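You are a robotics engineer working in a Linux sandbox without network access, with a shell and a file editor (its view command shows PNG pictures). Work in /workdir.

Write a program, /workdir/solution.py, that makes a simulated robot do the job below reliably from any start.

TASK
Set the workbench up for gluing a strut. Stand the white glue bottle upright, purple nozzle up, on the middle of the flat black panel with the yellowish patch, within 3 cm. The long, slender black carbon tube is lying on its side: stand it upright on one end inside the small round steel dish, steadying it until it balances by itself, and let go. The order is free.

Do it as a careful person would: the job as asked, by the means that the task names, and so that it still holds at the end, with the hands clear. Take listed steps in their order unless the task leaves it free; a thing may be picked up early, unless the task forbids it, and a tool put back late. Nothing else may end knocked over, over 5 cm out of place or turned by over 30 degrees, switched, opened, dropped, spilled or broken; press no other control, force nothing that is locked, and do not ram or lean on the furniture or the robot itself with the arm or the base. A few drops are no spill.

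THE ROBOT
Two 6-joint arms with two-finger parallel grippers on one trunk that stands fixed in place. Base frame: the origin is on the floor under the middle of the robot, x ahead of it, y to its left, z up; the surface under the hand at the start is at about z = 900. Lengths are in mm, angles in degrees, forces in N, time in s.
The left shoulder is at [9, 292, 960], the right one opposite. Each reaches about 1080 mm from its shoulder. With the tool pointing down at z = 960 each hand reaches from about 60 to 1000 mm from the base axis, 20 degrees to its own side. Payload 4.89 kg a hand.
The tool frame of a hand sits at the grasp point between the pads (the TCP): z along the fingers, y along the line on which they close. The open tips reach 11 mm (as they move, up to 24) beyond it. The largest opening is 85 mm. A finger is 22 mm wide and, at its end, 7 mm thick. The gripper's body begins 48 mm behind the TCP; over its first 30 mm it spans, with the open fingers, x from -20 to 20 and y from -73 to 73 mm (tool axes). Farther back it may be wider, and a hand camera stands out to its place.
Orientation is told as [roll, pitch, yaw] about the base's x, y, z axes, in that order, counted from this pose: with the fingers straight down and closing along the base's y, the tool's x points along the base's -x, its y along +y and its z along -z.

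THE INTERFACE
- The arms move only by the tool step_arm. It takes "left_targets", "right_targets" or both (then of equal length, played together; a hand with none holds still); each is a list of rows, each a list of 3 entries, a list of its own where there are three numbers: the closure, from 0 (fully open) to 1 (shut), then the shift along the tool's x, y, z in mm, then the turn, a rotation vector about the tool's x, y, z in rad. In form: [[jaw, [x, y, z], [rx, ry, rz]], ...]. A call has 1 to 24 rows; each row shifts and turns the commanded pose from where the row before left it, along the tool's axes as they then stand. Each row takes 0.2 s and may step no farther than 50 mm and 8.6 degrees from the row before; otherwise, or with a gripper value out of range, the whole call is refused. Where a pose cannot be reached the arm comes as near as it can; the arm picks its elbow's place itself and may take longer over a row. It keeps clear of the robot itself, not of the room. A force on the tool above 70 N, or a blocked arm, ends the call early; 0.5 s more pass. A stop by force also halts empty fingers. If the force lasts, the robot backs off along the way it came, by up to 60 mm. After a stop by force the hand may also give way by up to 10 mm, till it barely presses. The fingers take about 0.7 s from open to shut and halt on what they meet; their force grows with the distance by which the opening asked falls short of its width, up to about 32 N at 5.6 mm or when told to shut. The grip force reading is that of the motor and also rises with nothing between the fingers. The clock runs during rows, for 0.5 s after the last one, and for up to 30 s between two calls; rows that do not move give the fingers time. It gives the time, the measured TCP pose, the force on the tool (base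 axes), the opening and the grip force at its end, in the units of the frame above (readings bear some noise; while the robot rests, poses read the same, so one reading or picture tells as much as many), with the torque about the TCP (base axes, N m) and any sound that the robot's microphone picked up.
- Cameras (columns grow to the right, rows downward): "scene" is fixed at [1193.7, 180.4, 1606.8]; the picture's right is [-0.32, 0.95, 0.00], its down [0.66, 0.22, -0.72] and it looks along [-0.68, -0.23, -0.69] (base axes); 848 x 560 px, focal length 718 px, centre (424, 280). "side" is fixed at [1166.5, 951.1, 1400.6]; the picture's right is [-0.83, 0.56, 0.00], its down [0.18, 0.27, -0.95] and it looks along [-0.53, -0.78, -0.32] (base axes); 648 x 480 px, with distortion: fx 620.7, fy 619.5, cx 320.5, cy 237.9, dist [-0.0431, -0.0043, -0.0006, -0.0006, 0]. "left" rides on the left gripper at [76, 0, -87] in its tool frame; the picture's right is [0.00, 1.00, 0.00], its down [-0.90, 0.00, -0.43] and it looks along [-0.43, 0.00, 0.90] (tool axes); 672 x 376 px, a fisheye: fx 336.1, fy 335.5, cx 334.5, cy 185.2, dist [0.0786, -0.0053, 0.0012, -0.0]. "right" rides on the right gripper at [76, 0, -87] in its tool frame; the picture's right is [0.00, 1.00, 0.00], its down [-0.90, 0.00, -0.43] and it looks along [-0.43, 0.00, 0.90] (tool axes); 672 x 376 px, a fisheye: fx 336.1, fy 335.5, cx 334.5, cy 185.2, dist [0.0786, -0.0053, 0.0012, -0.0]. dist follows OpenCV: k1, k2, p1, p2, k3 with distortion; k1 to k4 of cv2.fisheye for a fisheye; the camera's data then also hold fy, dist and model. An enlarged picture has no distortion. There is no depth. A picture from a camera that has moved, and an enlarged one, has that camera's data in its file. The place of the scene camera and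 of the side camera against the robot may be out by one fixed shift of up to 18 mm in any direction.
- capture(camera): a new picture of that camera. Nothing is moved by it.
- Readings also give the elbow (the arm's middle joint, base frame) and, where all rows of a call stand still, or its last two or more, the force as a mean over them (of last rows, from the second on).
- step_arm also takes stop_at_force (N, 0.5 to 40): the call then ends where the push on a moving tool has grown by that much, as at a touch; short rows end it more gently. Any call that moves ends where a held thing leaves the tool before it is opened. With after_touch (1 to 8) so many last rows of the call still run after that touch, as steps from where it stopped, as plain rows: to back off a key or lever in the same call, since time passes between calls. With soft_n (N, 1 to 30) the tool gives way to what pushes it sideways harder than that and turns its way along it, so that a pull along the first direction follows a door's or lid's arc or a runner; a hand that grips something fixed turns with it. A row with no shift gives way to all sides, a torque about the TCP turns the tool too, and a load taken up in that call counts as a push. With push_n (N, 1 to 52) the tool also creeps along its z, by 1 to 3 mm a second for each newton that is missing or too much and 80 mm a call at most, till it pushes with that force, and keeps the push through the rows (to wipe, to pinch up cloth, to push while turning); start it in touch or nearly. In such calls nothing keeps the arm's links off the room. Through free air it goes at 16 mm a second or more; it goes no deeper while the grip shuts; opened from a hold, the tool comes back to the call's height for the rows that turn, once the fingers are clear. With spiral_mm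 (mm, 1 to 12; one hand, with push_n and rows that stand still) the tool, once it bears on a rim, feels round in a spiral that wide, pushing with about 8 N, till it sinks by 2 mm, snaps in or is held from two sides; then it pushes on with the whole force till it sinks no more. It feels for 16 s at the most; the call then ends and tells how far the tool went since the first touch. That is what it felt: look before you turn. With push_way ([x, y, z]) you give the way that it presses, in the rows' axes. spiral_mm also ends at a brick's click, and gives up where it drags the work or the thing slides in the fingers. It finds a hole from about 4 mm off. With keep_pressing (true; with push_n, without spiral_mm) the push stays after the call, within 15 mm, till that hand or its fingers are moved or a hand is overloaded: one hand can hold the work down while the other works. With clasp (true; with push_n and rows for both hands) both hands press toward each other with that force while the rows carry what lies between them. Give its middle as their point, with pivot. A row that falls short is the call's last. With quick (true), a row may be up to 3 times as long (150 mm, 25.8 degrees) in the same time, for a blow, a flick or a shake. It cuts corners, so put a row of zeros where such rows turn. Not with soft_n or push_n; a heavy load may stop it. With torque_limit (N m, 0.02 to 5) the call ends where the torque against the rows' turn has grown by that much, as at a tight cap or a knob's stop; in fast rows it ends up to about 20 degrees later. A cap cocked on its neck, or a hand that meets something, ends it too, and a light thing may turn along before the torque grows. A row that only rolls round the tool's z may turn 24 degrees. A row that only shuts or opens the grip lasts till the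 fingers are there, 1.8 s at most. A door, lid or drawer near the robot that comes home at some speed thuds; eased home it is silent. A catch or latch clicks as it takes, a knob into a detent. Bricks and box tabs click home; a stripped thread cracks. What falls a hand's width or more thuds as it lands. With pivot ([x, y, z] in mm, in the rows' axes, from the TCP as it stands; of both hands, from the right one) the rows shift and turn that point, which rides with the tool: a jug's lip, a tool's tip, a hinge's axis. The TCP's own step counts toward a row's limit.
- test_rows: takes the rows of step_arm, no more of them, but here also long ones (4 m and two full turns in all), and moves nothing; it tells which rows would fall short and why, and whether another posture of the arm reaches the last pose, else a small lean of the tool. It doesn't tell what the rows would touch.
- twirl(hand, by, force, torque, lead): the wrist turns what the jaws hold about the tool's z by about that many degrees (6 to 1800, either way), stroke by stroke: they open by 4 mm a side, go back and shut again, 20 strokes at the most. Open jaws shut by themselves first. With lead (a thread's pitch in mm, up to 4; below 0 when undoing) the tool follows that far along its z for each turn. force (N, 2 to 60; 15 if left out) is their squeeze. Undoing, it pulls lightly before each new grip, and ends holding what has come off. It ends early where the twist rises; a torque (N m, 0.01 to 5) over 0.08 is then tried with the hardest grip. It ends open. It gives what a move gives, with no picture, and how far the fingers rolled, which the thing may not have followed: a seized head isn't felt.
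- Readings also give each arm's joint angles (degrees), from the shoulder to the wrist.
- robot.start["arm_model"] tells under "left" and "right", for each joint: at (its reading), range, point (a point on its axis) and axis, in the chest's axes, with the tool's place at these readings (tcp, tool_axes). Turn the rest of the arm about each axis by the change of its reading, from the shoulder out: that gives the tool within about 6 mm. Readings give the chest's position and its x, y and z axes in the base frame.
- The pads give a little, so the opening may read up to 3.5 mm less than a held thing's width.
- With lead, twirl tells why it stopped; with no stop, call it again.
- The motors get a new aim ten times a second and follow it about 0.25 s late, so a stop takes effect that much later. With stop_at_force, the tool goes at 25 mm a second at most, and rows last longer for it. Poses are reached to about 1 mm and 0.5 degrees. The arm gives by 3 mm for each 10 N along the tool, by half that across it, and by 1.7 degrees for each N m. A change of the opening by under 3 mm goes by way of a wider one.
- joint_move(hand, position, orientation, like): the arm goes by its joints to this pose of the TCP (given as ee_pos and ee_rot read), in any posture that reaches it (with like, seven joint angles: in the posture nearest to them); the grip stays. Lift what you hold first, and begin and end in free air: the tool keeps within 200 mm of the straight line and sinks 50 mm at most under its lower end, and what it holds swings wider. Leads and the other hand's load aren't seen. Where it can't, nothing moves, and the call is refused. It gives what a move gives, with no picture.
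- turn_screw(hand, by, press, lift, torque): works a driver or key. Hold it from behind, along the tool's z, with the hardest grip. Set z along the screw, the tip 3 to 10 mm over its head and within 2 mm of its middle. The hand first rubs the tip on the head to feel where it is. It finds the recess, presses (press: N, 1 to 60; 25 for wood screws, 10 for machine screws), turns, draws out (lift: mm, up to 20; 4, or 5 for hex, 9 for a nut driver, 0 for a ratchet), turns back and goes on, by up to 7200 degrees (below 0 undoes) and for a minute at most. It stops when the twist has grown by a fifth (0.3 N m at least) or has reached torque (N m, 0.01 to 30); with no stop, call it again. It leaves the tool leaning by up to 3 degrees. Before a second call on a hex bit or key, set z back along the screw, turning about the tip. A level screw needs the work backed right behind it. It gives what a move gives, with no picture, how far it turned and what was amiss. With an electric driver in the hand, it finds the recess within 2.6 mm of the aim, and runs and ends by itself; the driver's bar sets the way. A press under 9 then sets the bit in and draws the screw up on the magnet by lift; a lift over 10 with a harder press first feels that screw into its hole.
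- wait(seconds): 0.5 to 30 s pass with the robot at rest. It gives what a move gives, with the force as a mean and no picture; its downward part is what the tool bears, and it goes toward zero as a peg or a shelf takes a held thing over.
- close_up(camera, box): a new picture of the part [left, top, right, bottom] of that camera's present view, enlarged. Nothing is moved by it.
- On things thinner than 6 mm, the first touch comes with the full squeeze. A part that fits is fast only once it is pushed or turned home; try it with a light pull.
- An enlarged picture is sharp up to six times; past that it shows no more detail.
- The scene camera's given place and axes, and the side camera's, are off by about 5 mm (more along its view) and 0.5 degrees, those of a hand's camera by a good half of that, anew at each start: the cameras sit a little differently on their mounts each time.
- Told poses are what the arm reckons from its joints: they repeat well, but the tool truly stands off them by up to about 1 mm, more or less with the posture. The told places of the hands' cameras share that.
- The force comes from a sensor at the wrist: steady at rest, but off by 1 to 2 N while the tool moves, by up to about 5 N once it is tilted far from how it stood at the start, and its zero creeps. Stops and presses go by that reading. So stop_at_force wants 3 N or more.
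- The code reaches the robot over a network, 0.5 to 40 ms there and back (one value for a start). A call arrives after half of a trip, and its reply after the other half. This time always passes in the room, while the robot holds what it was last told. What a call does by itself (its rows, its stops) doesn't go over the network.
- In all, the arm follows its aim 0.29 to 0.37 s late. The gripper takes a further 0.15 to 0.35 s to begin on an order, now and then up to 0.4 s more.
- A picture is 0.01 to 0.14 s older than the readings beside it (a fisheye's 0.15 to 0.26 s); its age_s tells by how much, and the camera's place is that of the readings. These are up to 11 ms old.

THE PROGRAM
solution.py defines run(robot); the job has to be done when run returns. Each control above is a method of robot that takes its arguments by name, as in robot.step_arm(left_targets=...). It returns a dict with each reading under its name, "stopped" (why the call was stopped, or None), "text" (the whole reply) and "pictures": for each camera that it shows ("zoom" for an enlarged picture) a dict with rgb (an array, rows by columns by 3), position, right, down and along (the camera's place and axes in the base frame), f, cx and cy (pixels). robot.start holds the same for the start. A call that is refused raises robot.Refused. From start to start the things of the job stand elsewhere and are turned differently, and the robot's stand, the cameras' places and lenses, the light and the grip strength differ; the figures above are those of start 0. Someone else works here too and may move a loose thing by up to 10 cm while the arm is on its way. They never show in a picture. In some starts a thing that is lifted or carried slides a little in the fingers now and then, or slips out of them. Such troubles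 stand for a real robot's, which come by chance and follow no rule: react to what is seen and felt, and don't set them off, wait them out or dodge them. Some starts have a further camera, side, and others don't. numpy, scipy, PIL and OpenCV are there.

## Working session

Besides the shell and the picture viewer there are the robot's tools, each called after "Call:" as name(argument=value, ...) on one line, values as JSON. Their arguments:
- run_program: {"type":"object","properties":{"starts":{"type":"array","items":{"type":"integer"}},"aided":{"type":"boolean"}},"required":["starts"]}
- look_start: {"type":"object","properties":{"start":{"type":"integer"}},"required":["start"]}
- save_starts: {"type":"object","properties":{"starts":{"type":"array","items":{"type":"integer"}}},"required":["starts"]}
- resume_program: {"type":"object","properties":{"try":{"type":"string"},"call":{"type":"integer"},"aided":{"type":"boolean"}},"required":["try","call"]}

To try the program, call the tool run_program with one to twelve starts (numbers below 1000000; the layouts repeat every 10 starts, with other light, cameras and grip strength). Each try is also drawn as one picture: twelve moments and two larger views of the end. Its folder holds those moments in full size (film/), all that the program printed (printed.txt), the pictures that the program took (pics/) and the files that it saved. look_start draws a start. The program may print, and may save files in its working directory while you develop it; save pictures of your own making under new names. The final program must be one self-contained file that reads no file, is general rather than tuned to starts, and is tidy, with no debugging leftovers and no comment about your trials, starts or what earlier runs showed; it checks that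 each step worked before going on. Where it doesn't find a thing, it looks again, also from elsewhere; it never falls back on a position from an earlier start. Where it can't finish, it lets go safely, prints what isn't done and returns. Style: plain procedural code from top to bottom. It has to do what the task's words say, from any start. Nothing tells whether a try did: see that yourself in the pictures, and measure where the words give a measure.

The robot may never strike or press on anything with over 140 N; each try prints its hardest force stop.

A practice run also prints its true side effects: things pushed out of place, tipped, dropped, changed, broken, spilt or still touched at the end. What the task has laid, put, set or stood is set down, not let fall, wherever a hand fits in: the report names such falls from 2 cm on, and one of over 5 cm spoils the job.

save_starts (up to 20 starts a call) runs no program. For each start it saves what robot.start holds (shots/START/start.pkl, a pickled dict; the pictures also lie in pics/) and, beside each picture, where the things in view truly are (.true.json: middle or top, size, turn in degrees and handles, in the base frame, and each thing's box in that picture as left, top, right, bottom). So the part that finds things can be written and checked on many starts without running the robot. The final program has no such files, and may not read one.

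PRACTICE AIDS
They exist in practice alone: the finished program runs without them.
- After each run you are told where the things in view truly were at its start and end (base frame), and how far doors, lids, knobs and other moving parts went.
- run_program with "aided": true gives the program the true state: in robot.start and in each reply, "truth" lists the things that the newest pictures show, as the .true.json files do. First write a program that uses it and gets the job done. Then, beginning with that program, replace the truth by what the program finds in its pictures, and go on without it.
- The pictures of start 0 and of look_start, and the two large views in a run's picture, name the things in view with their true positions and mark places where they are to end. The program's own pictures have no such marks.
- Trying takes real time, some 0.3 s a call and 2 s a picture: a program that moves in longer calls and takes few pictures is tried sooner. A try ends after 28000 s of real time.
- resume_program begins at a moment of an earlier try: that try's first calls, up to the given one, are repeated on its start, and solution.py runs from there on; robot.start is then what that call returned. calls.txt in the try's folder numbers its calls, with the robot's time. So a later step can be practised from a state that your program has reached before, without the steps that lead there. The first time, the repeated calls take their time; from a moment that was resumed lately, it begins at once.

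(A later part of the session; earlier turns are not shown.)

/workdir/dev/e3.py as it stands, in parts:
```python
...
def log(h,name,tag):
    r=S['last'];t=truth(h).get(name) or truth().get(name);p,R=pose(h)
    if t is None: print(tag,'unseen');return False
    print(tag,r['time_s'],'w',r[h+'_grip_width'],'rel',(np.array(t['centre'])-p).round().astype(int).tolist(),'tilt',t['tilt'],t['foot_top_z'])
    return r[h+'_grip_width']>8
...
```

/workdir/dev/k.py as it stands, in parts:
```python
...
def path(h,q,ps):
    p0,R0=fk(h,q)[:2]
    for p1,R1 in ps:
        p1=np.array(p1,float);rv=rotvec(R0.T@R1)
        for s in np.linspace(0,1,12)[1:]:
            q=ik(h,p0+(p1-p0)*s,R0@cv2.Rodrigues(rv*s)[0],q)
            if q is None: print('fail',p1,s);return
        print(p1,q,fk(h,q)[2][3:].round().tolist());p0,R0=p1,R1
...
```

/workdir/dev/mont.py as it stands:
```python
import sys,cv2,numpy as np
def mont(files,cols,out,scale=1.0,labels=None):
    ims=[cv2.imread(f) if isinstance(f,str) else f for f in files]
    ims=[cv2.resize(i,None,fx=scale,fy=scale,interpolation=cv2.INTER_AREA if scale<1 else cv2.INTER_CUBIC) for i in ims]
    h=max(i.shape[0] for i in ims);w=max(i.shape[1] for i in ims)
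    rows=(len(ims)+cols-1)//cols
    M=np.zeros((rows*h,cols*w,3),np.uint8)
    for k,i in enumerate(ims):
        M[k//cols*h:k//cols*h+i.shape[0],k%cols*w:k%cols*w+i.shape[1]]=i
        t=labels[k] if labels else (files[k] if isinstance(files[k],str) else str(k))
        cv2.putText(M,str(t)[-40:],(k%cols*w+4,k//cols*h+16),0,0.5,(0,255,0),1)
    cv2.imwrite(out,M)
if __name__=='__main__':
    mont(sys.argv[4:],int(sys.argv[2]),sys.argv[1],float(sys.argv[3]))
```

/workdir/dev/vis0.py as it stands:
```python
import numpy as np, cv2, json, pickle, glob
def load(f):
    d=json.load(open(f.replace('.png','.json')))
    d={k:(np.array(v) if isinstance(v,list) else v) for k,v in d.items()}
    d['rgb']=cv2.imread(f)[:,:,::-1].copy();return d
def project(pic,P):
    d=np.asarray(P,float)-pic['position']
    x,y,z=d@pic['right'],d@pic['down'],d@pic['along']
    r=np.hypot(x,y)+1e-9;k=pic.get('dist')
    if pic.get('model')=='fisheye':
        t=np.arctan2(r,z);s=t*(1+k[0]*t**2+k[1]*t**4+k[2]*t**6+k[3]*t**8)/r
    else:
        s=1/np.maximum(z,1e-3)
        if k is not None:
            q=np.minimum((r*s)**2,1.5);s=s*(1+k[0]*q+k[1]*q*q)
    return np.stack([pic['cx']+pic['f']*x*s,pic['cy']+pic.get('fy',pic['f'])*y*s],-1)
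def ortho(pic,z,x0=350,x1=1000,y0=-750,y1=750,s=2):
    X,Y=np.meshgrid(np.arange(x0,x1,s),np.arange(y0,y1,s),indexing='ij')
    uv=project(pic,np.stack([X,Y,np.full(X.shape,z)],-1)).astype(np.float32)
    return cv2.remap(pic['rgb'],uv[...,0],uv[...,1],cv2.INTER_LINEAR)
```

Call:
run_program(starts=[20,21,22,23,24,25,26,27,28,29], aided=true)

```text
start 20: the program ran to its end; ended at 18 s after 18 calls; force stops 0; side effects: none; picture: runs/008_start20/film.png
truly, at the start (base frame, mm): glue bottle middle [619.0, -366.0, 987.0], turned 172.0 degrees; carbon panel middle [700.0, 272.0, 902.0], turned -7.0 degrees; carbon tube middle [603.0, -50.0, 911.0], turned -90.0 degrees; steel dish middle [740.0, -20.0, 921.0], turned -90.0 degrees; short red lead middle [870.0, -253.0, 916.0], turned -90.0 degrees; clamped circuit board middle [870.0, -290.0, 909.0], turned -90.0 degrees
truly, at the end (base frame, mm): glue bottle middle [619.0, -366.0, 987.0], turned 172.0 degrees; carbon panel middle [700.0, 272.0, 902.0], turned -7.0 degrees; carbon tube middle [603.0, -50.0, 911.0], turned -90.0 degrees; steel dish middle [740.0, -20.0, 921.0], turned -90.0 degrees; brushless motor middle [870.0, 90.0, 923.0], turned -90.0 degrees
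truly, parts that move: shrink sleeve slides from -12 (shut) to 76 (open) mm: -0 at the start, -0 to -0 on the way, -0 at the end; outer jig screw turns from 0 (shut) to 612 (open) degrees: 0 at the start, 0 to 0 on the way, 0 at the end; near jig screw turns from 0 (shut) to 612 (open) degrees: 0 at the start, 0 to 0 on the way, 0 at the end

start 21: the program ran to its end; ended at 16 s after 18 calls; force stops 0; side effects: none; picture: runs/008_start21/film.png
truly, at the start (base frame, mm): glue bottle middle [625.0, -384.0, 987.0], turned -39.0 degrees; carbon panel middle [638.0, 274.0, 902.0], turned 38.0 degrees; carbon tube middle [603.0, -100.0, 911.0], turned -90.0 degrees; steel dish middle [740.0, -70.0, 921.0], turned -90.0 degrees
truly, at the end (base frame, mm): glue bottle middle [625.0, -384.0, 987.0], turned -39.0 degrees; carbon panel middle [638.0, 274.0, 902.0], turned 38.0 degrees; carbon tube middle [603.0, -100.0, 911.0], turned -90.0 degrees; steel dish middle [740.0, -70.0, 921.0], turned -90.0 degrees
truly, parts that move: shrink sleeve slides from -12 (shut) to 76 (open) mm: -0 at the start, -0 to -0 on the way, -0 at the end; outer jig screw turns from 0 (shut) to 612 (open) degrees: 0 at the start, 0 to 0 on the way, 0 at the end

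start 22: the program ran to its end; ended at 17 s after 18 calls; force stops 0; side effects: none; picture: runs/008_start22/film.png
truly, at the start (base frame, mm): glue bottle middle [730.0, -147.0, 987.0], turned -136.0 degrees; carbon panel middle [742.0, 425.0, 902.0], turned -108.0 degrees; carbon tube middle [653.0, -50.0, 911.0], turned -90.0 degrees; steel dish middle [790.0, -20.0, 921.0], turned -90.0 degrees
truly, at the end (base frame, mm): glue bottle middle [730.0, -147.0, 987.0], turned -136.0 degrees; carbon panel middle [742.0, 425.0, 902.0], turned -108.0 degrees; carbon tube middle [653.0, -50.0, 911.0], turned -90.0 degrees; steel dish middle [790.0, -20.0, 921.0], turned -90.0 degrees; hex driver middle [922.0, 643.0, 909.0], turned 73.0 degrees
truly, parts that move: shrink sleeve slides from -12 (shut) to 76 (open) mm: -0 at the start, -0 to -0 on the way, -0 at the end

start 23: the program ran to its end; ended at 17 s after 18 calls; force stops 0; side effects: none; picture: runs/008_start23/film.png
truly, at the start (base frame, mm): glue bottle middle [710.0, -283.0, 987.0], turned -108.0 degrees; carbon panel middle [639.0, 349.0, 902.0], turned -76.0 degrees; carbon tube middle [553.0, -50.0, 911.0], turned -90.0 degrees; steel dish middle [690.0, -20.0, 921.0], turned -90.0 degrees
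truly, at the end (base frame, mm): glue bottle middle [710.0, -283.0, 987.0], turned -108.0 degrees; carbon panel middle [639.0, 349.0, 902.0], turned -76.0 degrees; carbon tube middle [553.0, -50.0, 911.0], turned -90.0 degrees; steel dish middle [690.0, -20.0, 921.0], turned -90.0 degrees
truly, parts that move: shrink sleeve slides from -12 (shut) to 76 (open) mm: -0 at the start, -0 to -0 on the way, -0 at the end; outer jig screw turns from 0 (shut) to 612 (open) degrees: 0 at the start, 0 to 0 on the way, 0 at the end; hot air switch turns from 0 (shut) to 24 (open) degrees: -0 at the start, -0 to -0 on the way, -0 at the end; near jig screw turns from 0 (shut) to 612 (open) degrees: 0 at the start, 0 to 0 on the way, 0 at the end

start 24: the program ran to its end; ended at 17 s after 18 calls; force stops 0; side effects: none; picture: runs/008_start24/film.png
truly, at the start (base frame, mm): glue bottle middle [669.0, -188.0, 987.0], turned 12.0 degrees; carbon panel middle [610.0, 313.0, 902.0], turned 1.0 degrees; carbon tube middle [553.0, -100.0, 911.0], turned -90.0 degrees; steel dish middle [690.0, -70.0, 921.0], turned -90.0 degrees; brushless motor middle [820.0, 40.0, 923.0], turned -90.0 degrees
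truly, at the end (base frame, mm): glue bottle middle [669.0, -188.0, 987.0], turned 12.0 degrees; carbon panel middle [610.0, 313.0, 902.0], turned 1.0 degrees; carbon tube middle [553.0, -100.0, 911.0], turned -90.0 degrees; steel dish middle [690.0, -70.0, 921.0], turned -90.0 degrees
truly, parts that move: shrink sleeve slides from -12 (shut) to 76 (open) mm: -0 at the start, -0 to -0 on the way, -0 at the end

start 25: the program ran to its end; ended at 21 s after 18 calls; force stops 0; side effects: none; picture: runs/008_start25/film.png
truly, at the start (base frame, mm): glue bottle middle [777.0, -478.0, 987.0], turned -148.0 degrees; carbon panel middle [646.0, 339.0, 902.0], turned -166.0 degrees; carbon tube middle [653.0, -50.0, 911.0], turned -90.0 degrees; steel dish middle [790.0, -20.0, 921.0], turned -90.0 degrees
truly, at the end (base frame, mm): glue bottle middle [777.0, -478.0, 987.0], turned -148.0 degrees; carbon panel middle [646.0, 339.0, 902.0], turned -166.0 degrees; carbon tube middle [653.0, -50.0, 911.0], turned -90.0 degrees; steel dish middle [790.0, -20.0, 921.0], turned -90.0 degrees
truly, parts that move: shrink sleeve slides from -12 (shut) to 76 (open) mm: -0 at the start, -0 to -0 on the way, -0 at the end; bench scale tare button slides from 0 (shut) to 2 (open) mm: -0 at the start, -0 to -0 on the way, -0 at the end

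start 26: the program ran to its end; ended at 20 s after 18 calls; force stops 0; side effects: none; picture: runs/008_start26/film.png
truly, at the start (base frame, mm): glue bottle middle [611.0, -424.0, 987.0], turned -22.0 degrees; carbon panel middle [638.0, 208.0, 902.0], turned 15.0 degrees; carbon tube middle [653.0, -100.0, 911.0], turned -90.0 degrees; steel dish middle [790.0, -70.0, 921.0], turned -90.0 degrees
truly, at the end (base frame, mm): glue bottle middle [611.0, -424.0, 987.0], turned -22.0 degrees; carbon panel middle [638.0, 208.0, 902.0], turned 15.0 degrees; carbon tube middle [653.0, -100.0, 911.0], turned -90.0 degrees; steel dish middle [790.0, -70.0, 921.0], turned -90.0 degrees

start 27: the program ran to its end; ended at 16 s after 18 calls; force stops 0; side effects: none; picture: runs/008_start27/film.png
truly, at the start (base frame, mm): glue bottle middle [541.0, -212.0, 987.0], turned 68.0 degrees; carbon panel middle [626.0, 300.0, 902.0], turned 164.0 degrees; carbon tube middle [603.0, -50.0, 911.0], turned -90.0 degrees; steel dish middle [740.0, -20.0, 921.0], turned -90.0 degrees; brushless motor middle [870.0, 90.0, 923.0], turned -90.0 degrees; short red lead middle [870.0, -253.0, 916.0], turned -90.0 degrees; carbon motor plate middle [870.0, -100.0, 921.0], turned -97.0 degrees
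truly, at the end (base frame, mm): glue bottle middle [541.0, -212.0, 987.0], turned 68.0 degrees; carbon panel middle [626.0, 300.0, 902.0], turned 164.0 degrees; carbon tube middle [603.0, -50.0, 911.0], turned -90.0 degrees; steel dish middle [740.0, -20.0, 921.0], turned -90.0 degrees

start 28: the program ran to its end; ended at 19 s after 18 calls; force stops 0; side effects: none; picture: runs/008_start28/film.png
truly, at the start (base frame, mm): glue bottle middle [698.0, -476.0, 987.0], turned -53.0 degrees; carbon panel middle [654.0, 410.0, 902.0], turned 140.0 degrees; carbon tube middle [603.0, -50.0, 911.0], turned -90.0 degrees; steel dish middle [740.0, -20.0, 921.0], turned -90.0 degrees; brushless motor middle [870.0, 90.0, 923.0], turned -90.0 degrees
truly, at the end (base frame, mm): glue bottle middle [698.0, -476.0, 987.0], turned -53.0 degrees; carbon panel middle [654.0, 410.0, 902.0], turned 140.0 degrees; carbon tube middle [603.0, -50.0, 911.0], turned -90.0 degrees; steel dish middle [740.0, -20.0, 921.0], turned -90.0 degrees; hex driver middle [872.0, 643.0, 909.0], turned 73.0 degrees
truly, parts that move: shrink sleeve slides from -12 (shut) to 76 (open) mm: -0 at the start, -0 to -0 on the way, -0 at the end

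start 29: the program ran to its end; ended at 19 s after 18 calls; force stops 0; side effects: none; picture: runs/008_start29/film.png
truly, at the start (base frame, mm): glue bottle middle [710.0, -454.0, 987.0], turned 50.0 degrees; carbon panel middle [655.0, 445.0, 902.0], turned 119.0 degrees; carbon tube middle [603.0, 0.0, 911.0], turned -90.0 degrees; steel dish middle [740.0, 30.0, 921.0], turned -90.0 degrees; brushless motor middle [870.0, 140.0, 923.0], turned -90.0 degrees
truly, at the end (base frame, mm): glue bottle middle [710.0, -454.0, 987.0], turned 50.0 degrees; carbon panel middle [655.0, 445.0, 902.0], turned 119.0 degrees; carbon tube middle [603.0, 0.0, 911.0], turned -90.0 degrees; steel dish middle [740.0, 30.0, 921.0], turned -90.0 degrees
truly, parts that move: shrink sleeve slides from -12 (shut) to 76 (open) mm: -0 at the start, -0 to -0 on the way, -0 at the end; bench scale tare button slides from 0 (shut) to 2 (open) mm: -0 at the start, -0 to -0 on the way, -0 at the end
```

```bash
cd /workdir; ls runs/008_start20; python3 - <<'E'
import sys,pickle;sys.path.insert(0,'dev')
from mont import mont
d=pickle.load(open('runs/008_start22/data.pkl','rb'))
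e=pickle.load(open('runs/008_start27/data.pkl','rb'))
x=[k for k in d if k[1]!='scene']+[e[1]]
mont([k[2]['rgb'][:,:,::-1] for k in x],3,'dev/m1.png',0.85,[k[0]+k[1] for k in x])
E
```

```text
calls.txt
data.pkl
film
film.png
pics
printed.txt
solution.py
```

View /workdir/dev/m1.png

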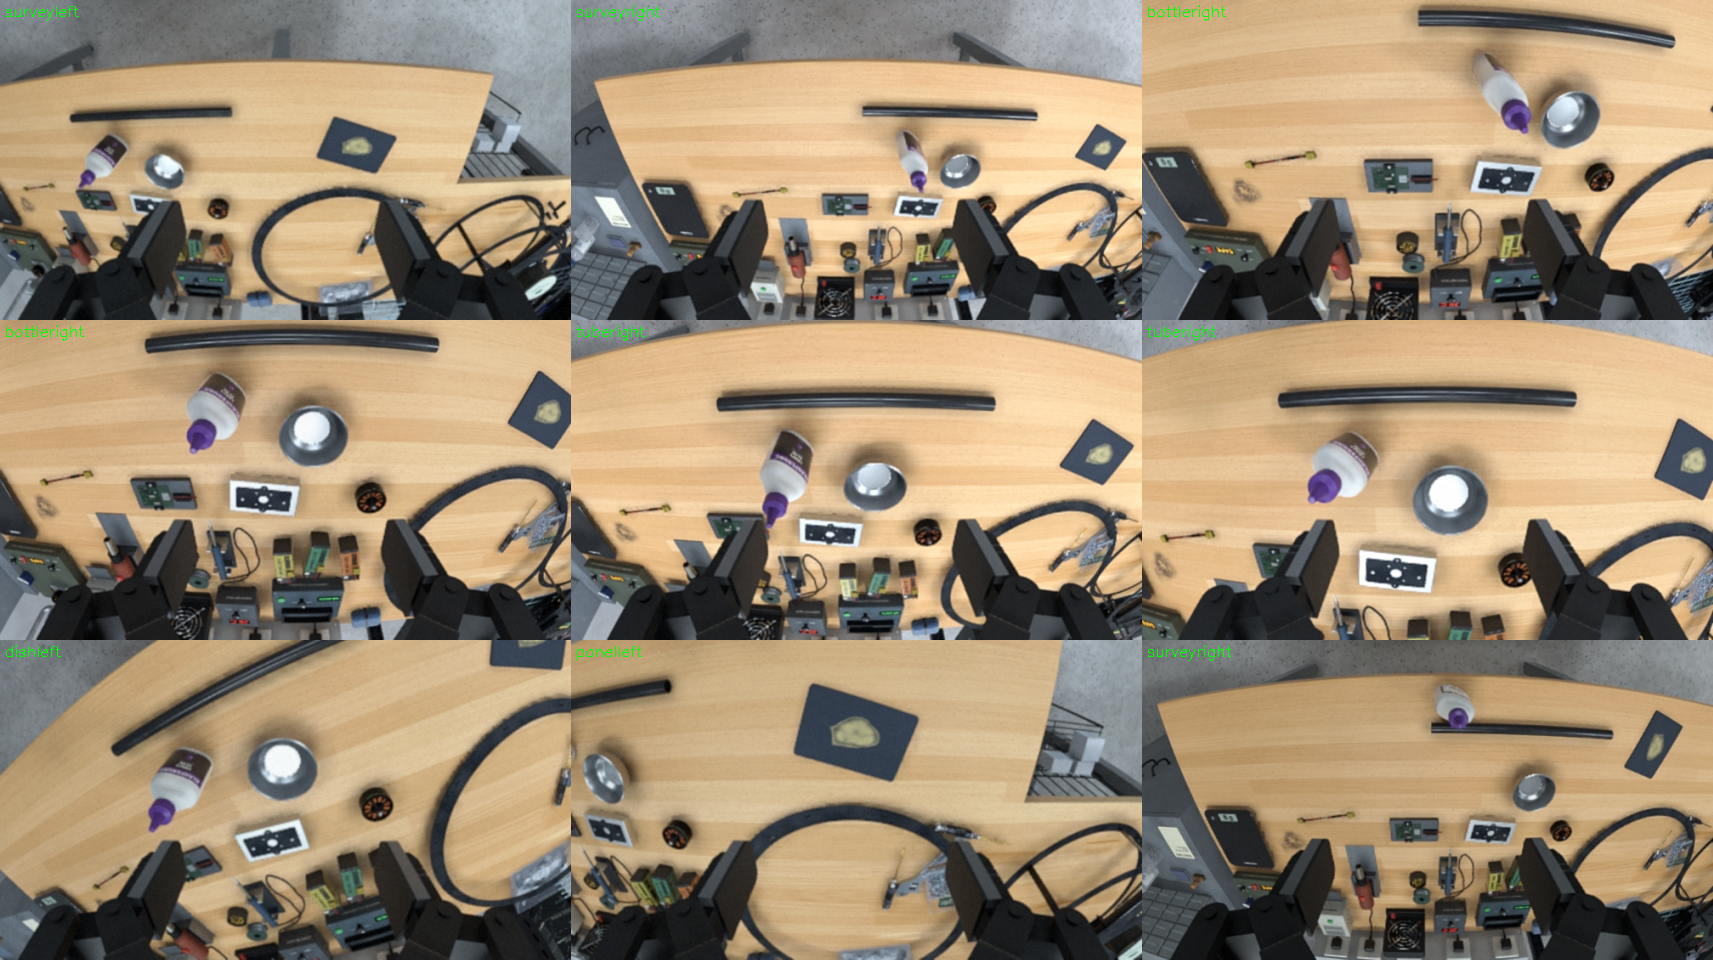

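Call:
save_starts(starts=[100,101,102,103,104,105,106,107,108,109,110,111,112,113,114,115,116,117,118,119])

```text
shots/100: start.pkl, pics/000_scene.true.json, pics/000_right.true.json, pics/000_left.true.json, pics/000_side.true.json
shots/101: start.pkl, pics/000_scene.true.json, pics/000_right.true.json, pics/000_left.true.json, pics/000_side.true.json
shots/102: start.pkl, pics/000_scene.true.json, pics/000_right.true.json, pics/000_left.true.json, pics/000_side.true.json
shots/103: start.pkl, pics/000_scene.true.json, pics/000_right.true.json, pics/000_left.true.json, pics/000_side.true.json
shots/104: start.pkl, pics/000_scene.true.json, pics/000_right.true.json, pics/000_left.true.json, pics/000_side.true.json
shots/105: start.pkl, pics/000_scene.true.json, pics/000_right.true.json, pics/000_left.true.json, pics/000_side.true.json
shots/106: start.pkl, pics/000_scene.true.json, pics/000_right.true.json, pics/000_left.true.json, pics/000_side.true.json
shots/107: start.pkl, pics/000_scene.true.json, pics/000_right.true.json, pics/000_left.true.json, pics/000_side.true.json
shots/108: start.pkl, pics/000_scene.true.json, pics/000_right.true.json, pics/000_left.true.json, pics/000_side.true.json
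shots/109: start.pkl, pics/000_scene.true.json, pics/000_right.true.json, pics/000_left.true.json, pics/000_side.true.json
shots/110: start.pkl, pics/000_scene.true.json, pics/000_right.true.json, pics/000_left.true.json, pics/000_side.true.json
shots/111: start.pkl, pics/000_scene.true.json, pics/000_right.true.json, pics/000_left.true.json, pics/000_side.true.json
shots/112: start.pkl, pics/000_scene.true.json, pics/000_right.true.json, pics/000_left.true.json, pics/000_side.true.json
shots/113: start.pkl, pics/000_scene.true.json, pics/000_right.true.json, pics/000_left.true.json, pics/000_side.true.json
shots/114: start.pkl, pics/000_scene.true.json, pics/000_right.true.json, pics/000_left.true.json, pics/000_side.true.json
shots/115: start.pkl, pics/000_scene.true.json, pics/000_right.true.json, pics/000_left.true.json, pics/000_side.true.json
shots/116: start.pkl, pics/000_scene.true.json, pics/000_right.true.json, pics/000_left.true.json, pics/000_side.true.json
shots/117: start.pkl, pics/000_scene.true.json, pics/000_right.true.json, pics/000_left.true.json, pics/000_side.true.json
shots/118: start.pkl, pics/000_scene.true.json, pics/000_right.true.json, pics/000_left.true.json, pics/000_side.true.json
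shots/119: start.pkl, pics/000_scene.true.json, pics/000_right.true.json, pics/000_left.true.json, pics/000_side.true.json
```

```bash
cd /workdir; cat > dev/cs.py <<'E'
import sys,pickle,glob;sys.path.insert(0,'dev')
from vis0 import *
np.set_printoptions(precision=2,suppress=True,linewidth=200)
def samp(pic,P):
    uv=project(pic,P).astype(np.float32).reshape(1,-1,2)
    ok=(uv[0,:,0]>2)&(uv[0,:,0]<pic['rgb'].shape[1]-2)&(uv[0,:,1]>2)&(uv[0,:,1]<(230 if pic.get('model')=='fisheye' else 558))
    return cv2.remap(pic['rgb'],uv[...,0],uv[...,1],cv2.INTER_LINEAR)[0][ok].astype(float)
def feat(c):
    l=np.log(c+10);return np.stack([l.mean(-1),l[...,0]-l[...,2],(l[...,0]+l[...,2])/2-l[...,1]],-1)
items=[]
for f in sorted(glob.glob('runs/008*/data.pkl')):
    d=pickle.load(open(f,'rb'));T={t['name']:np.array(t['centre']) for k in d for t in k[3]}
    items+=[(f[5:16]+k[0],k[2],T) for k in d if k[1]!='scene']
for f in sorted(glob.glob('shots/*/start.pkl')):
    s=pickle.load(open(f,'rb'));T={t['name']:np.array(t['centre']) for g in glob.glob(f[:-9]+'pics/*.true.json') for t in json.load(open(g))['things']}
    items+=[(f+h,s['pictures'][h],T) for h in('left','right')]
R={k:[] for k in('ref','woodlo','tube','panel','patch','dish','cap','body')}
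for n,p,T in items:
    U=T['carbon tube'];X,Y=np.meshgrid(U[0]+np.r_[-80:-30:5,40:70:5],np.arange(-700,550,10))
    w=samp(p,np.stack([X,Y,0*X+900],-1));F=feat(w);ref=np.median(F,0)
    R['ref'].append(np.r_[ref,np.median(w,0)])
    R['woodlo'].append(np.percentile(F-ref,20,0))
    a=np.linspace(0,6.28,40);c=np.c_[np.cos(a),np.sin(a),0*a]
    for k,P in dict(tube=U+np.c_[0*a,a*50-157,0*a],panel=T['carbon panel']+c*48,patch=T['carbon panel']+c*10,dish=T['steel dish']+[0,0,20]+c*42,cap=T['glue bottle']+[0,0,55]+c*5,body=T['glue bottle']+[0,0,5]+c*12).items():
        s=samp(p,P)
        if len(s)==40:R[k].append(np.median(feat(s),0)-ref)
for k,v in R.items():
    v=np.array(v);print(k,len(v));print(np.percentile(v,[0,5,50,95,100],0).T)
E
python3 dev/cs.py
```

```text
Traceback (most recent call last):
  File "/workdir/dev/cs.py", line 12, in <module>
    d=pickle.load(open(f,'rb'));T={t['name']:np.array(t['centre']) for k in d for t in k[3]}
                                                      ~^^^^^^^^^^
KeyError: 'centre'
```

```bash
cd /workdir; sed -i "s/for t in k\[3\]}/for t in k[3] if 'centre' in t}/; s/\['things'\]}/['things'] if 'centre' in t}/" dev/cs.py; python3 dev/cs.py 2>&1 | tr '\n' ' ' | sed 's/]] /]]\n/g'
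```

```text
ref 160 [[  4.91   4.99   5.17   5.34   5.42]  [  0.29   0.43   0.54   0.61   0.67]  [ -0.1   -0.07  -0.05  -0.03  -0.02]  [166.   181.95 216.5  253.   255.  ]  [131.   142.95 172.5  205.1  230.  ]  [ 92.    99.   123.   154.2  170.  ]]
woodlo 160 [[-0.18 -0.13 -0.07 -0.04 -0.02]  [-0.29 -0.09 -0.04 -0.02 -0.01]  [-0.08 -0.01 -0.01 -0.   -0.  ]]
tube 116 [[-1.35 -1.33 -0.96 -0.53 -0.43]  [-0.65 -0.61 -0.58 -0.45 -0.39]  [ 0.04  0.05  0.06  0.09  0.13]]
panel 64 [[-0.88 -0.87 -0.81 -0.7  -0.64]  [-0.8  -0.79 -0.77 -0.63 -0.52]  [ 0.06  0.06  0.07  0.11  0.14]]
patch 89 [[-0.17 -0.12 -0.05  0.02  0.12]  [-0.25 -0.22 -0.2  -0.12 -0.06]  [-0.06 -0.06 -0.05 -0.03 -0.  ]]
dish 62 [[-0.65 -0.62 -0.49 -0.24 -0.16]  [-0.63 -0.62 -0.57 -0.47 -0.36]  [ 0.03  0.04  0.05  0.07  0.1 ]]
cap 53 [[-0.97 -0.93 -0.78 -0.51 -0.35]  [-0.88 -0.85 -0.81 -0.67 -0.6 ]  [ 0.42  0.47  0.57  0.61  0.63]]
body 67 [[-0.41 -0.15  0.03  0.18  0.21]  [-0.56 -0.55 -0.5  -0.38 -0.29]  [ 0.04  0.04  0.05  0.07  0.21]]
```

```bash
cd /workdir; cat > dev/p1.py <<'E'
"""Stand the glue bottle on the black panel, then stand the carbon tube in the steel dish.

The bottle goes first, so that nothing has to be carried past the balanced tube. Everything is
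found with the hand cameras. Lengths are in mm and angles in degrees, in the base frame.
"""
import cv2
import numpy as np
from scipy import ndimage, sparse
from scipy.sparse.csgraph import dijkstra
from scipy.spatial.transform import Rotation

BENCH = 900.0                            # height of the bench top
TUBE_LENGTH, TUBE_RADIUS = 400.0, 11.0
DISH_RADIUS, DISH_RIM, DISH_FLOOR = 50.0, 41.0, 7.0
PANEL_LENGTH, PANEL_WIDTH, PANEL_TOP = 160.0, 110.0, 4.0
BOTTLE_WIDTH, BOTTLE_DEPTH, BOTTLE_TOP = 66.0, 42.0, 175.0
BOTTLE_SHOULDER, BOTTLE_CAP = 98.0, 142.0  # heights over the bottle's foot
CARRY_LOW, CARRY_HIGH = 18.0, 60.0       # gap under a load over bare bench, and over other things

UP = np.array([0.0, 0.0, 1.0])
TOOL_DOWN = np.diag([-1.0, 1.0, -1.0])
HAND_CAMERA = np.array([76.0, 0.0, -87.0])
SIDE = {"left": 1, "right": -1}
OTHER = {"left": "right", "right": "left"}

CELL = 2.5                               # the bench is mapped on a grid with cells of this size
GRID = np.stack(np.meshgrid(np.arange(380, 1000, CELL), np.arange(-760, 760, CELL), indexing="ij"), -1)

now = {}                                 # the robot's latest readings
jaw = {"left": 0.0, "right": 0.0}        # the closure that each gripper was last told
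standing = {}                            # tall things to keep off, name: (top middle, radius)


# ---------------------------------------------------------------- geometry

def unit(vector):
    return vector / np.linalg.norm(vector)


def gap(a, b):
    """Distance between two points as seen from above."""
    return float(np.linalg.norm(np.asarray(a)[:2] - np.asarray(b)[:2]))


def at_height(point, z):
    return np.array([point[0], point[1], z], float)


def towards(heading):
    return np.array([np.cos(np.radians(heading)), np.sin(np.radians(heading)), 0.0])


def heading_of(vector):
    return float(np.degrees(np.arctan2(vector[1], vector[0])))


def wrap(angle, period=360.0):
    return (angle + period / 2) % period - period / 2


def turned(rotvec):
    return cv2.Rodrigues(np.asarray(rotvec, float))[0]


def rotvec_of(matrix):
    return Rotation.from_matrix(matrix).as_rotvec()


def facing(heading, lean=0.0):
    """Tool axes with the fingers leaning from straight down towards a heading, camera behind."""
    return turned(UP * np.radians(heading)) @ turned([0, -np.radians(lean), 0]) @ TOOL_DOWN


def camera_at(position, heading, lean):
    """The tool pose that puts the hand's camera at this position."""
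    axes = facing(heading, lean)
    return np.asarray(position, float) - axes @ HAND_CAMERA, axes


# ---------------------------------------------------------------- pictures

def bend(view, angle):
    """Fisheye image radius, in focal lengths, of a ray at this angle (rad) from the optical axis."""
    return angle * np.polyval([*view["dist"][::-1], 1.0], angle ** 2)


def project(view, points):
    offset = points - view["position"]
    x, y, z = offset @ view["right"], offset @ view["down"], offset @ view["along"]
    radius = np.hypot(x, y) + 1e-9
    scale = bend(view, np.arctan2(radius, z)) / radius
    return np.stack([view["cx"] + view["f"] * x * scale, view["cy"] + view["fy"] * y * scale], -1)


def ray(view, u, v):
    x, y = (u - view["cx"]) / view["f"], (v - view["cy"]) / view["fy"]
    radius = np.hypot(x, y) + 1e-9
    angles = np.linspace(0, 1.5, 300)
    angle = np.interp(radius, bend(view, angles), angles)
    return np.sin(angle) * (x * view["right"] + y * view["down"]) / radius + np.cos(angle) * view["along"]


def sample(view, layer, points):
    """A layer of the view at a two-dimensional array of points; NaN where they are not seen."""
    pixels = project(view, points).astype(np.float32)
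    return cv2.remap(view[layer], pixels, None, cv2.INTER_LINEAR, borderValue=float("nan"))


def grid_at(height):
    return np.dstack([GRID, np.full(GRID.shape[:2], BENCH + height)])


def classify(picture):
    """Add layers that tell, against the colour of the wood, what is dark, purple or a thing at all."""
    view = dict(picture)
    red, green, blue = cv2.split(np.log(cv2.GaussianBlur(picture["rgb"].astype(np.float32), (0, 0), 0.7) + 10))
    rows, columns = np.indices(red.shape)
    across, below = np.abs(columns - view["cx"]) / view["f"], (rows - view["cy"]) / view["f"] - 0.125
    fingers = (below > 0) & (across > 0.29) & ((across < 0.46 + 1.2 * below) | (below > 0.23))
    view["light"] = np.where(fingers, np.nan, (red + green + blue) / 3)
    view["warm"] = red - blue
    view["magenta"] = (red + blue) / 2 - green

    bench = grid_at(0)[::6, ::6]
    colours = np.stack([sample(view, layer, bench).ravel() for layer in ("light", "warm", "magenta")], -1)
    colours = colours[np.isfinite(colours).all(-1)]
    light, warm, magenta = np.median(colours[colours[:, 1] >= np.percentile(colours[:, 1], 45)], axis=0)

    view["dark"] = np.clip((light - view["light"] - 0.3) / 0.3, 0, 1)
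    view["thing"] = np.maximum(np.clip((0.75 - view["warm"] / warm) / 0.35, 0, 1), view["dark"])
    view["purple"] = (view["magenta"] > magenta + 0.28) & (view["warm"] < 0.2 * warm)
    return view


def look(robot, hand):
    return classify(robot.capture(camera=hand)["pictures"][hand])


def plan_view(views, layer, height):
    """The mean of a layer over the views on a level plane over the bench; 0.5 where none sees it."""
    maps = np.array([sample(view, layer, grid_at(height)) for view in views])
    seen = np.isfinite(maps).sum(0)
    return np.where(seen, np.nansum(maps, 0) / np.maximum(seen, 1), 0.5).astype(np.float32)


def best_match(plan, shape, reach, headings):
    """Where a shape stands out best on a plan view: its score (1 at best), middle and heading.

    shape(along, across) gives the masks of the shape itself and of a margin that differs from it.
    """
    steps = CELL * np.arange(-int(reach / CELL), int(reach / CELL) + 1)
    offsets = np.stack(np.meshgrid(steps, steps, indexing="ij"), -1)
    matches = []
    for heading in headings:
        inside, margin = shape(np.abs(offsets @ towards(heading)[:2]), np.abs(offsets @ towards(heading + 90)[:2]))
        kernel = (inside / inside.sum() - margin / margin.sum()).astype(np.float32)
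        scores = cv2.filter2D(plan - 0.5, -1, kernel, borderType=cv2.BORDER_CONSTANT)
        cell = np.unravel_index(scores.argmax(), scores.shape)
        matches.append((float(scores[cell]), GRID[cell], heading))
    return max(matches, key=lambda match: match[0])


# ---------------------------------------------------------------- the panel and the dish

def panel_shape(along, across):
    outside = np.maximum(along - PANEL_LENGTH / 2, across - PANEL_WIDTH / 2)
    patch = np.hypot(along, across) < 18
    return (outside < 0) & (outside > -20), (outside > 0) & (outside < 12) | patch


def dish_shape(along, across):
    outside = np.hypot(along, across) - DISH_RADIUS
    return (outside < 0) & (outside > -16), (outside > 0) & (outside < 12)


def panel_in(views):
    """The middle and the heading of the panel, or None."""
    plan = plan_view(views, "dark", PANEL_TOP)
    score, middle, heading = best_match(plan, panel_shape, 120, range(0, 180, 5))
    return (at_height(middle, BENCH + PANEL_TOP), heading) if score > 0.6 else None


def dish_in(views):
    """The middle of the dish's floor, or None."""
    score, middle, _ = best_match(plan_view(views, "thing", DISH_RIM), dish_shape, 65, [0])
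    return at_height(middle, BENCH + DISH_FLOOR) if score > 0.6 else None


# ---------------------------------------------------------------- the bottle

def cap_in(view):
    """The pixel and the radius of the thickest purple blob, which is the bottle's cap, or None."""
    depth = ndimage.distance_transform_edt(ndimage.binary_closing(view["purple"]))
    if depth.max() < 3:
        return None
    cores, _ = ndimage.label(depth > 0.75 * depth.max())
    row, column = ndimage.center_of_mass(cores == cores.flat[depth.argmax()])
    return np.array([column, row]), float(depth.max())


def cap_at_height(view, z):
    """Where the cap is if it is at this height, or None."""
    cap = cap_in(view)
    if cap is None:
        return None
    direction = ray(view, *cap[0])
    return view["position"] + direction * (z - view["position"][2]) / direction[2]


def bottle_outline(cap, axis, wide):
    """Points whose hull is the bottle's body, from its foot to its neck."""
    angles = np.linspace(0, 2 * np.pi, 24, endpoint=False)[:, None]
    thin = np.cross(axis, wide)
    oval = [np.sign(part) * np.abs(part) ** 0.8 for part in (np.cos(angles), np.sin(angles))]
    body = oval[0] * wide * BOTTLE_WIDTH / 2 + oval[1] * thin * BOTTLE_DEPTH / 2
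    neck = (np.cos(angles) * wide + np.sin(angles) * thin) * 12
    foot = cap - axis * BOTTLE_CAP
    return np.vstack([foot + body, foot + axis * BOTTLE_SHOULDER + body, cap - axis * 9 + neck])


def outline_mask(view, outline):
    hull = cv2.convexHull(np.round(project(view, outline) * 8).astype(np.int32))
    return cv2.fillConvexPoly(np.zeros(view["thing"].shape, np.uint8), hull, 1, shift=3) > 0


def bottle_in(views):
    """The bottle as two views show it, or None.

    Its heading is that of its wide side where it is upright, else that from its foot to its cap.
    """
    caps = [cap_in(view) for view in views]
    if any(cap is None for cap in caps):
        return None
    rays = [ray(view, *cap[0]) for view, cap in zip(views, caps)]
    baseline = views[1]["position"] - views[0]["position"]
    ranges = np.linalg.lstsq(np.c_[rays[0], -rays[1]], baseline, rcond=None)[0]
    points = [view["position"] + direction * length for view, direction, length in zip(views, rays, ranges)]
    cap = np.mean(points, axis=0)
    height = cap[2] - BENCH
    if np.linalg.norm(points[0] - points[1]) > 10 or not 0 < height < BOTTLE_CAP + 30:
        return None

    upright = height > BOTTLE_CAP - 12
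    rise = 90.0 if upright else np.degrees(np.arcsin(max(0, height - BOTTLE_DEPTH / 2) / BOTTLE_CAP))
    likeness = [np.nan_to_num(view["thing"] - 0.5 * view["dark"] - 0.35) for view in views]
    fits = []
    for heading in range(0, 180 if upright else 360, 3):
        axis = towards(heading) * np.cos(np.radians(rise)) + UP * np.sin(np.radians(rise))
        outline = bottle_outline(cap, axis, towards(heading if upright else heading + 90))
        score = sum(like[outline_mask(view, outline)].sum() for view, like in zip(views, likeness))
        fits.append((score, dict(cap=cap, axis=axis, upright=upright, rise=rise, heading=heading, outline=outline)))
    score, bottle = max(fits, key=lambda fit: fit[0])
    return bottle if score > 0 else None


# ---------------------------------------------------------------- the tube

def tube_shape(along, across):
    outside = np.maximum(along - TUBE_LENGTH / 2, across - TUBE_RADIUS - 1)
    return outside < 0, (outside > 2) & (outside < 14)


def lying_tube_in(views):
    """The two ends of the tube as it lies on the bench, roughly, or None."""
    matches = [best_match(plan_view([view], "dark", TUBE_RADIUS), tube_shape, 220, range(0, 180, 2))
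               for view in views]
    score, middle, heading = max(matches, key=lambda match: match[0])
    half = towards(heading) * TUBE_LENGTH / 2
    return at_height(middle, BENCH + TUBE_RADIUS) + np.array([-half, half]) if score > 0.45 else None


def tube_edges(view, ends, stations, offsets):
    """How well a dark bar of the tube's width shows at stations along a line and offsets from it.

    Also gives the direction of the offsets, which is square to the line and to the view.
    """
    normal = unit(np.cross(ends[1] - ends[0], ends[0] - view["position"]))
    middles = ends[0] + stations[:, None, None] * (ends[1] - ends[0]) + offsets[None, :, None] * normal
    strength = 0
    for way in (normal, -normal):
        outer, inner = (sample(view, "light", middles + way * (TUBE_RADIUS + step)) for step in (2.2, -2.2))
        strength = strength + np.nan_to_num(np.tanh(2.5 * (outer - inner))) / 2
    return strength, normal


def fit_tube(views, ends, slack):
    """Move the ends sideways, by about slack at most, onto the tube in the views; None if one lacks it."""
    stations = np.linspace(0.02, 0.98, 60)
    for reach in (slack, 5):
        offsets = np.linspace(-reach, reach, 81)
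        pairs = np.indices((81, 81)).reshape(2, -1)
        lines = np.rint(np.outer(pairs[0], 1 - stations) + np.outer(pairs[1], stations)).astype(int)
        normals, shifts = [], []
        for view in views:
            strength, normal = tube_edges(view, ends, stations, offsets)
            scores = strength[np.arange(len(stations)), lines].mean(1)
            if scores.max() < 0.3:
                return None
            normals.append(normal)
            shifts.append(offsets[pairs[:, scores.argmax()]])
        ends = ends + (np.linalg.pinv(normals, rcond=0.05) @ shifts).T
    return ends


def fit_tube_ends(views, ends):
    """Slide the ends along their line until they match those of the tube on the wood."""
    axis = unit(ends[1] - ends[0])
    places = np.arange(-120, TUBE_LENGTH + 121)
    evidence = 0
    for view in views:
        strength, _ = tube_edges(view, ends, places / TUBE_LENGTH, np.zeros(1))
        wood = 1 - sample(view, "thing", ends[0] + places[:, None, None] * axis)
        evidence = evidence + (strength - np.nan_to_num(wood))[:, 0]
    start = places[np.convolve(evidence, np.ones(int(TUBE_LENGTH) + 1), "valid").argmax()]
    return ends[0] + np.outer([start, start + TUBE_LENGTH], axis)
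E
cat > dev/tv.py <<'E'
import sys,pickle,glob,time
exec(open('dev/p1.py').read())
np.set_printoptions(precision=1,suppress=True,linewidth=200)
_bm=best_match;sc=[]
def best_match(*a):
    r=_bm(*a);sc.append(round(r[0],2));return r
for f in sorted(glob.glob('runs/008*/data.pkl')):
    d=pickle.load(open(f,'rb'));TT={t['name']:t for k in d for t in k[3] if 'centre' in t};T={n:np.array(t['centre']) for n,t in TT.items()}
    t0=time.time();sc.clear()
    V=lambda tag:[classify(k[2]) for k in d if k[0]==tag and k[1]!='scene']
    s=V('survey');p=panel_in(s);di=dish_in(s);d2=dish_in(V('dish'));tu=lying_tube_in(s);b=bottle_in(V('bottle'))
    tv=V('tube');e=fit_tube_ends(tv,fit_tube(tv,tu,25))
    e=e[np.argsort(e[:,1])]-T['carbon tube']-[[0,-200,0],[0,200,0]]
    print(f[14:16],'P',(p[0]-T['carbon panel'])[:2],'D',(di-T['steel dish'])[:2],(d2-T['steel dish'])[:2],'T',e.ravel(),'B',b['cap']-T['glue bottle']-[0,0,55],wrap(b['heading']-TT['glue bottle']['yaw'],180),sc,round(time.time()-t0,1))
E
python3 dev/tv.py
```

```text
20 P [-2.5 -2. ] D [-2.5 -2.5] [ 0.  -7.5] T [1.6 1.  2.  0.6 1.  1.1] B [ 2.9 -0.3 -4.6] -1.0 [0.86, 0.69, 0.88, 0.95, 0.91] 2.4
21 P [-0.5  1. ] D [0. 0.] [ 0.  -2.5] T [-5.1  2.5 -2.  -4.3  2.5  0.2] B [ 0.6  0.3 -7.4] 3.0 [0.87, 0.64, 0.84, 0.92, 0.94] 2.1
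22 P [-7.  -2.5] D [-5.  0.] [-2.5 -5. ] T [-4.2  2.   3.8 -5.8  2.   2.4] B [-0.1  3.6 -4.4] 1.0 [0.85, 0.68, 0.78, 0.92, 0.89] 2.1
23 P [-1.5 -1.5] D [0. 0.] [ 0.  -2.5] T [-0.6  0.  -4.1  0.9 -0.  -5.2] B [ 5.1  0.7 -8.4] 0.0 [0.87, 0.72, 0.87, 0.95, 0.94] 2.2
24 P [-2.5 -0.5] D [-2.5 -2.5] [-2.5 -2.5] T [-0.4 -3.5 -3.7 -0.4 -3.5 -4.8] B [ 1.5  0.6 -4.7] 0.0 [0.89, 0.72, 0.85, 0.92, 0.93] 2.2
25 P [-3.5 -4. ] D [ 0.  -2.5] [ 2.5 -2.5] T [ 1.2  0.5  0.  -1.3  0.5  0.2] B [-0.9 -0.2  2.5] -2.0 [0.77, 0.73, 0.86, 0.93, 0.89] 2.0
26 P [ 2.  -0.5] D [ 2.5 -2.5] [ 0.  -2.5] T [ 0.6  3.5 -0.5  1.4  3.5 -1.4] B [ 1.8  1.3 -1.1] 1.0 [0.86, 0.67, 0.82, 0.91, 0.96] 2.4
27 P [-1. -5.] D [-2.5 -2.5] [ 2.5 -5. ] T [-1.4  0.5  8.5 -3.   0.5  6.8] B [ 2.4  0.1 -8. ] 1.0 [0.82, 0.7, 0.8, 0.9, 0.89] 1.8
28 P [ 1.  -2.5] D [ 2.5 -2.5] [ 2.5 -2.5] T [-0.1  3.5 -1.   0.3  3.5 -2. ] B [ 0.4  1.6 -2.2] 5.0 [0.92, 0.72, 0.82, 0.92, 0.9] 2.0
29 P [-5. -5.] D [-2.5 -2.5] [-5.  0.] T [ 0.2  3.  -1.1  0.8  3.  -2.7] B [  5.1   2.1 -11. ] -2.0 [0.82, 0.67, 0.85, 0.92, 0.87] 2.1
```

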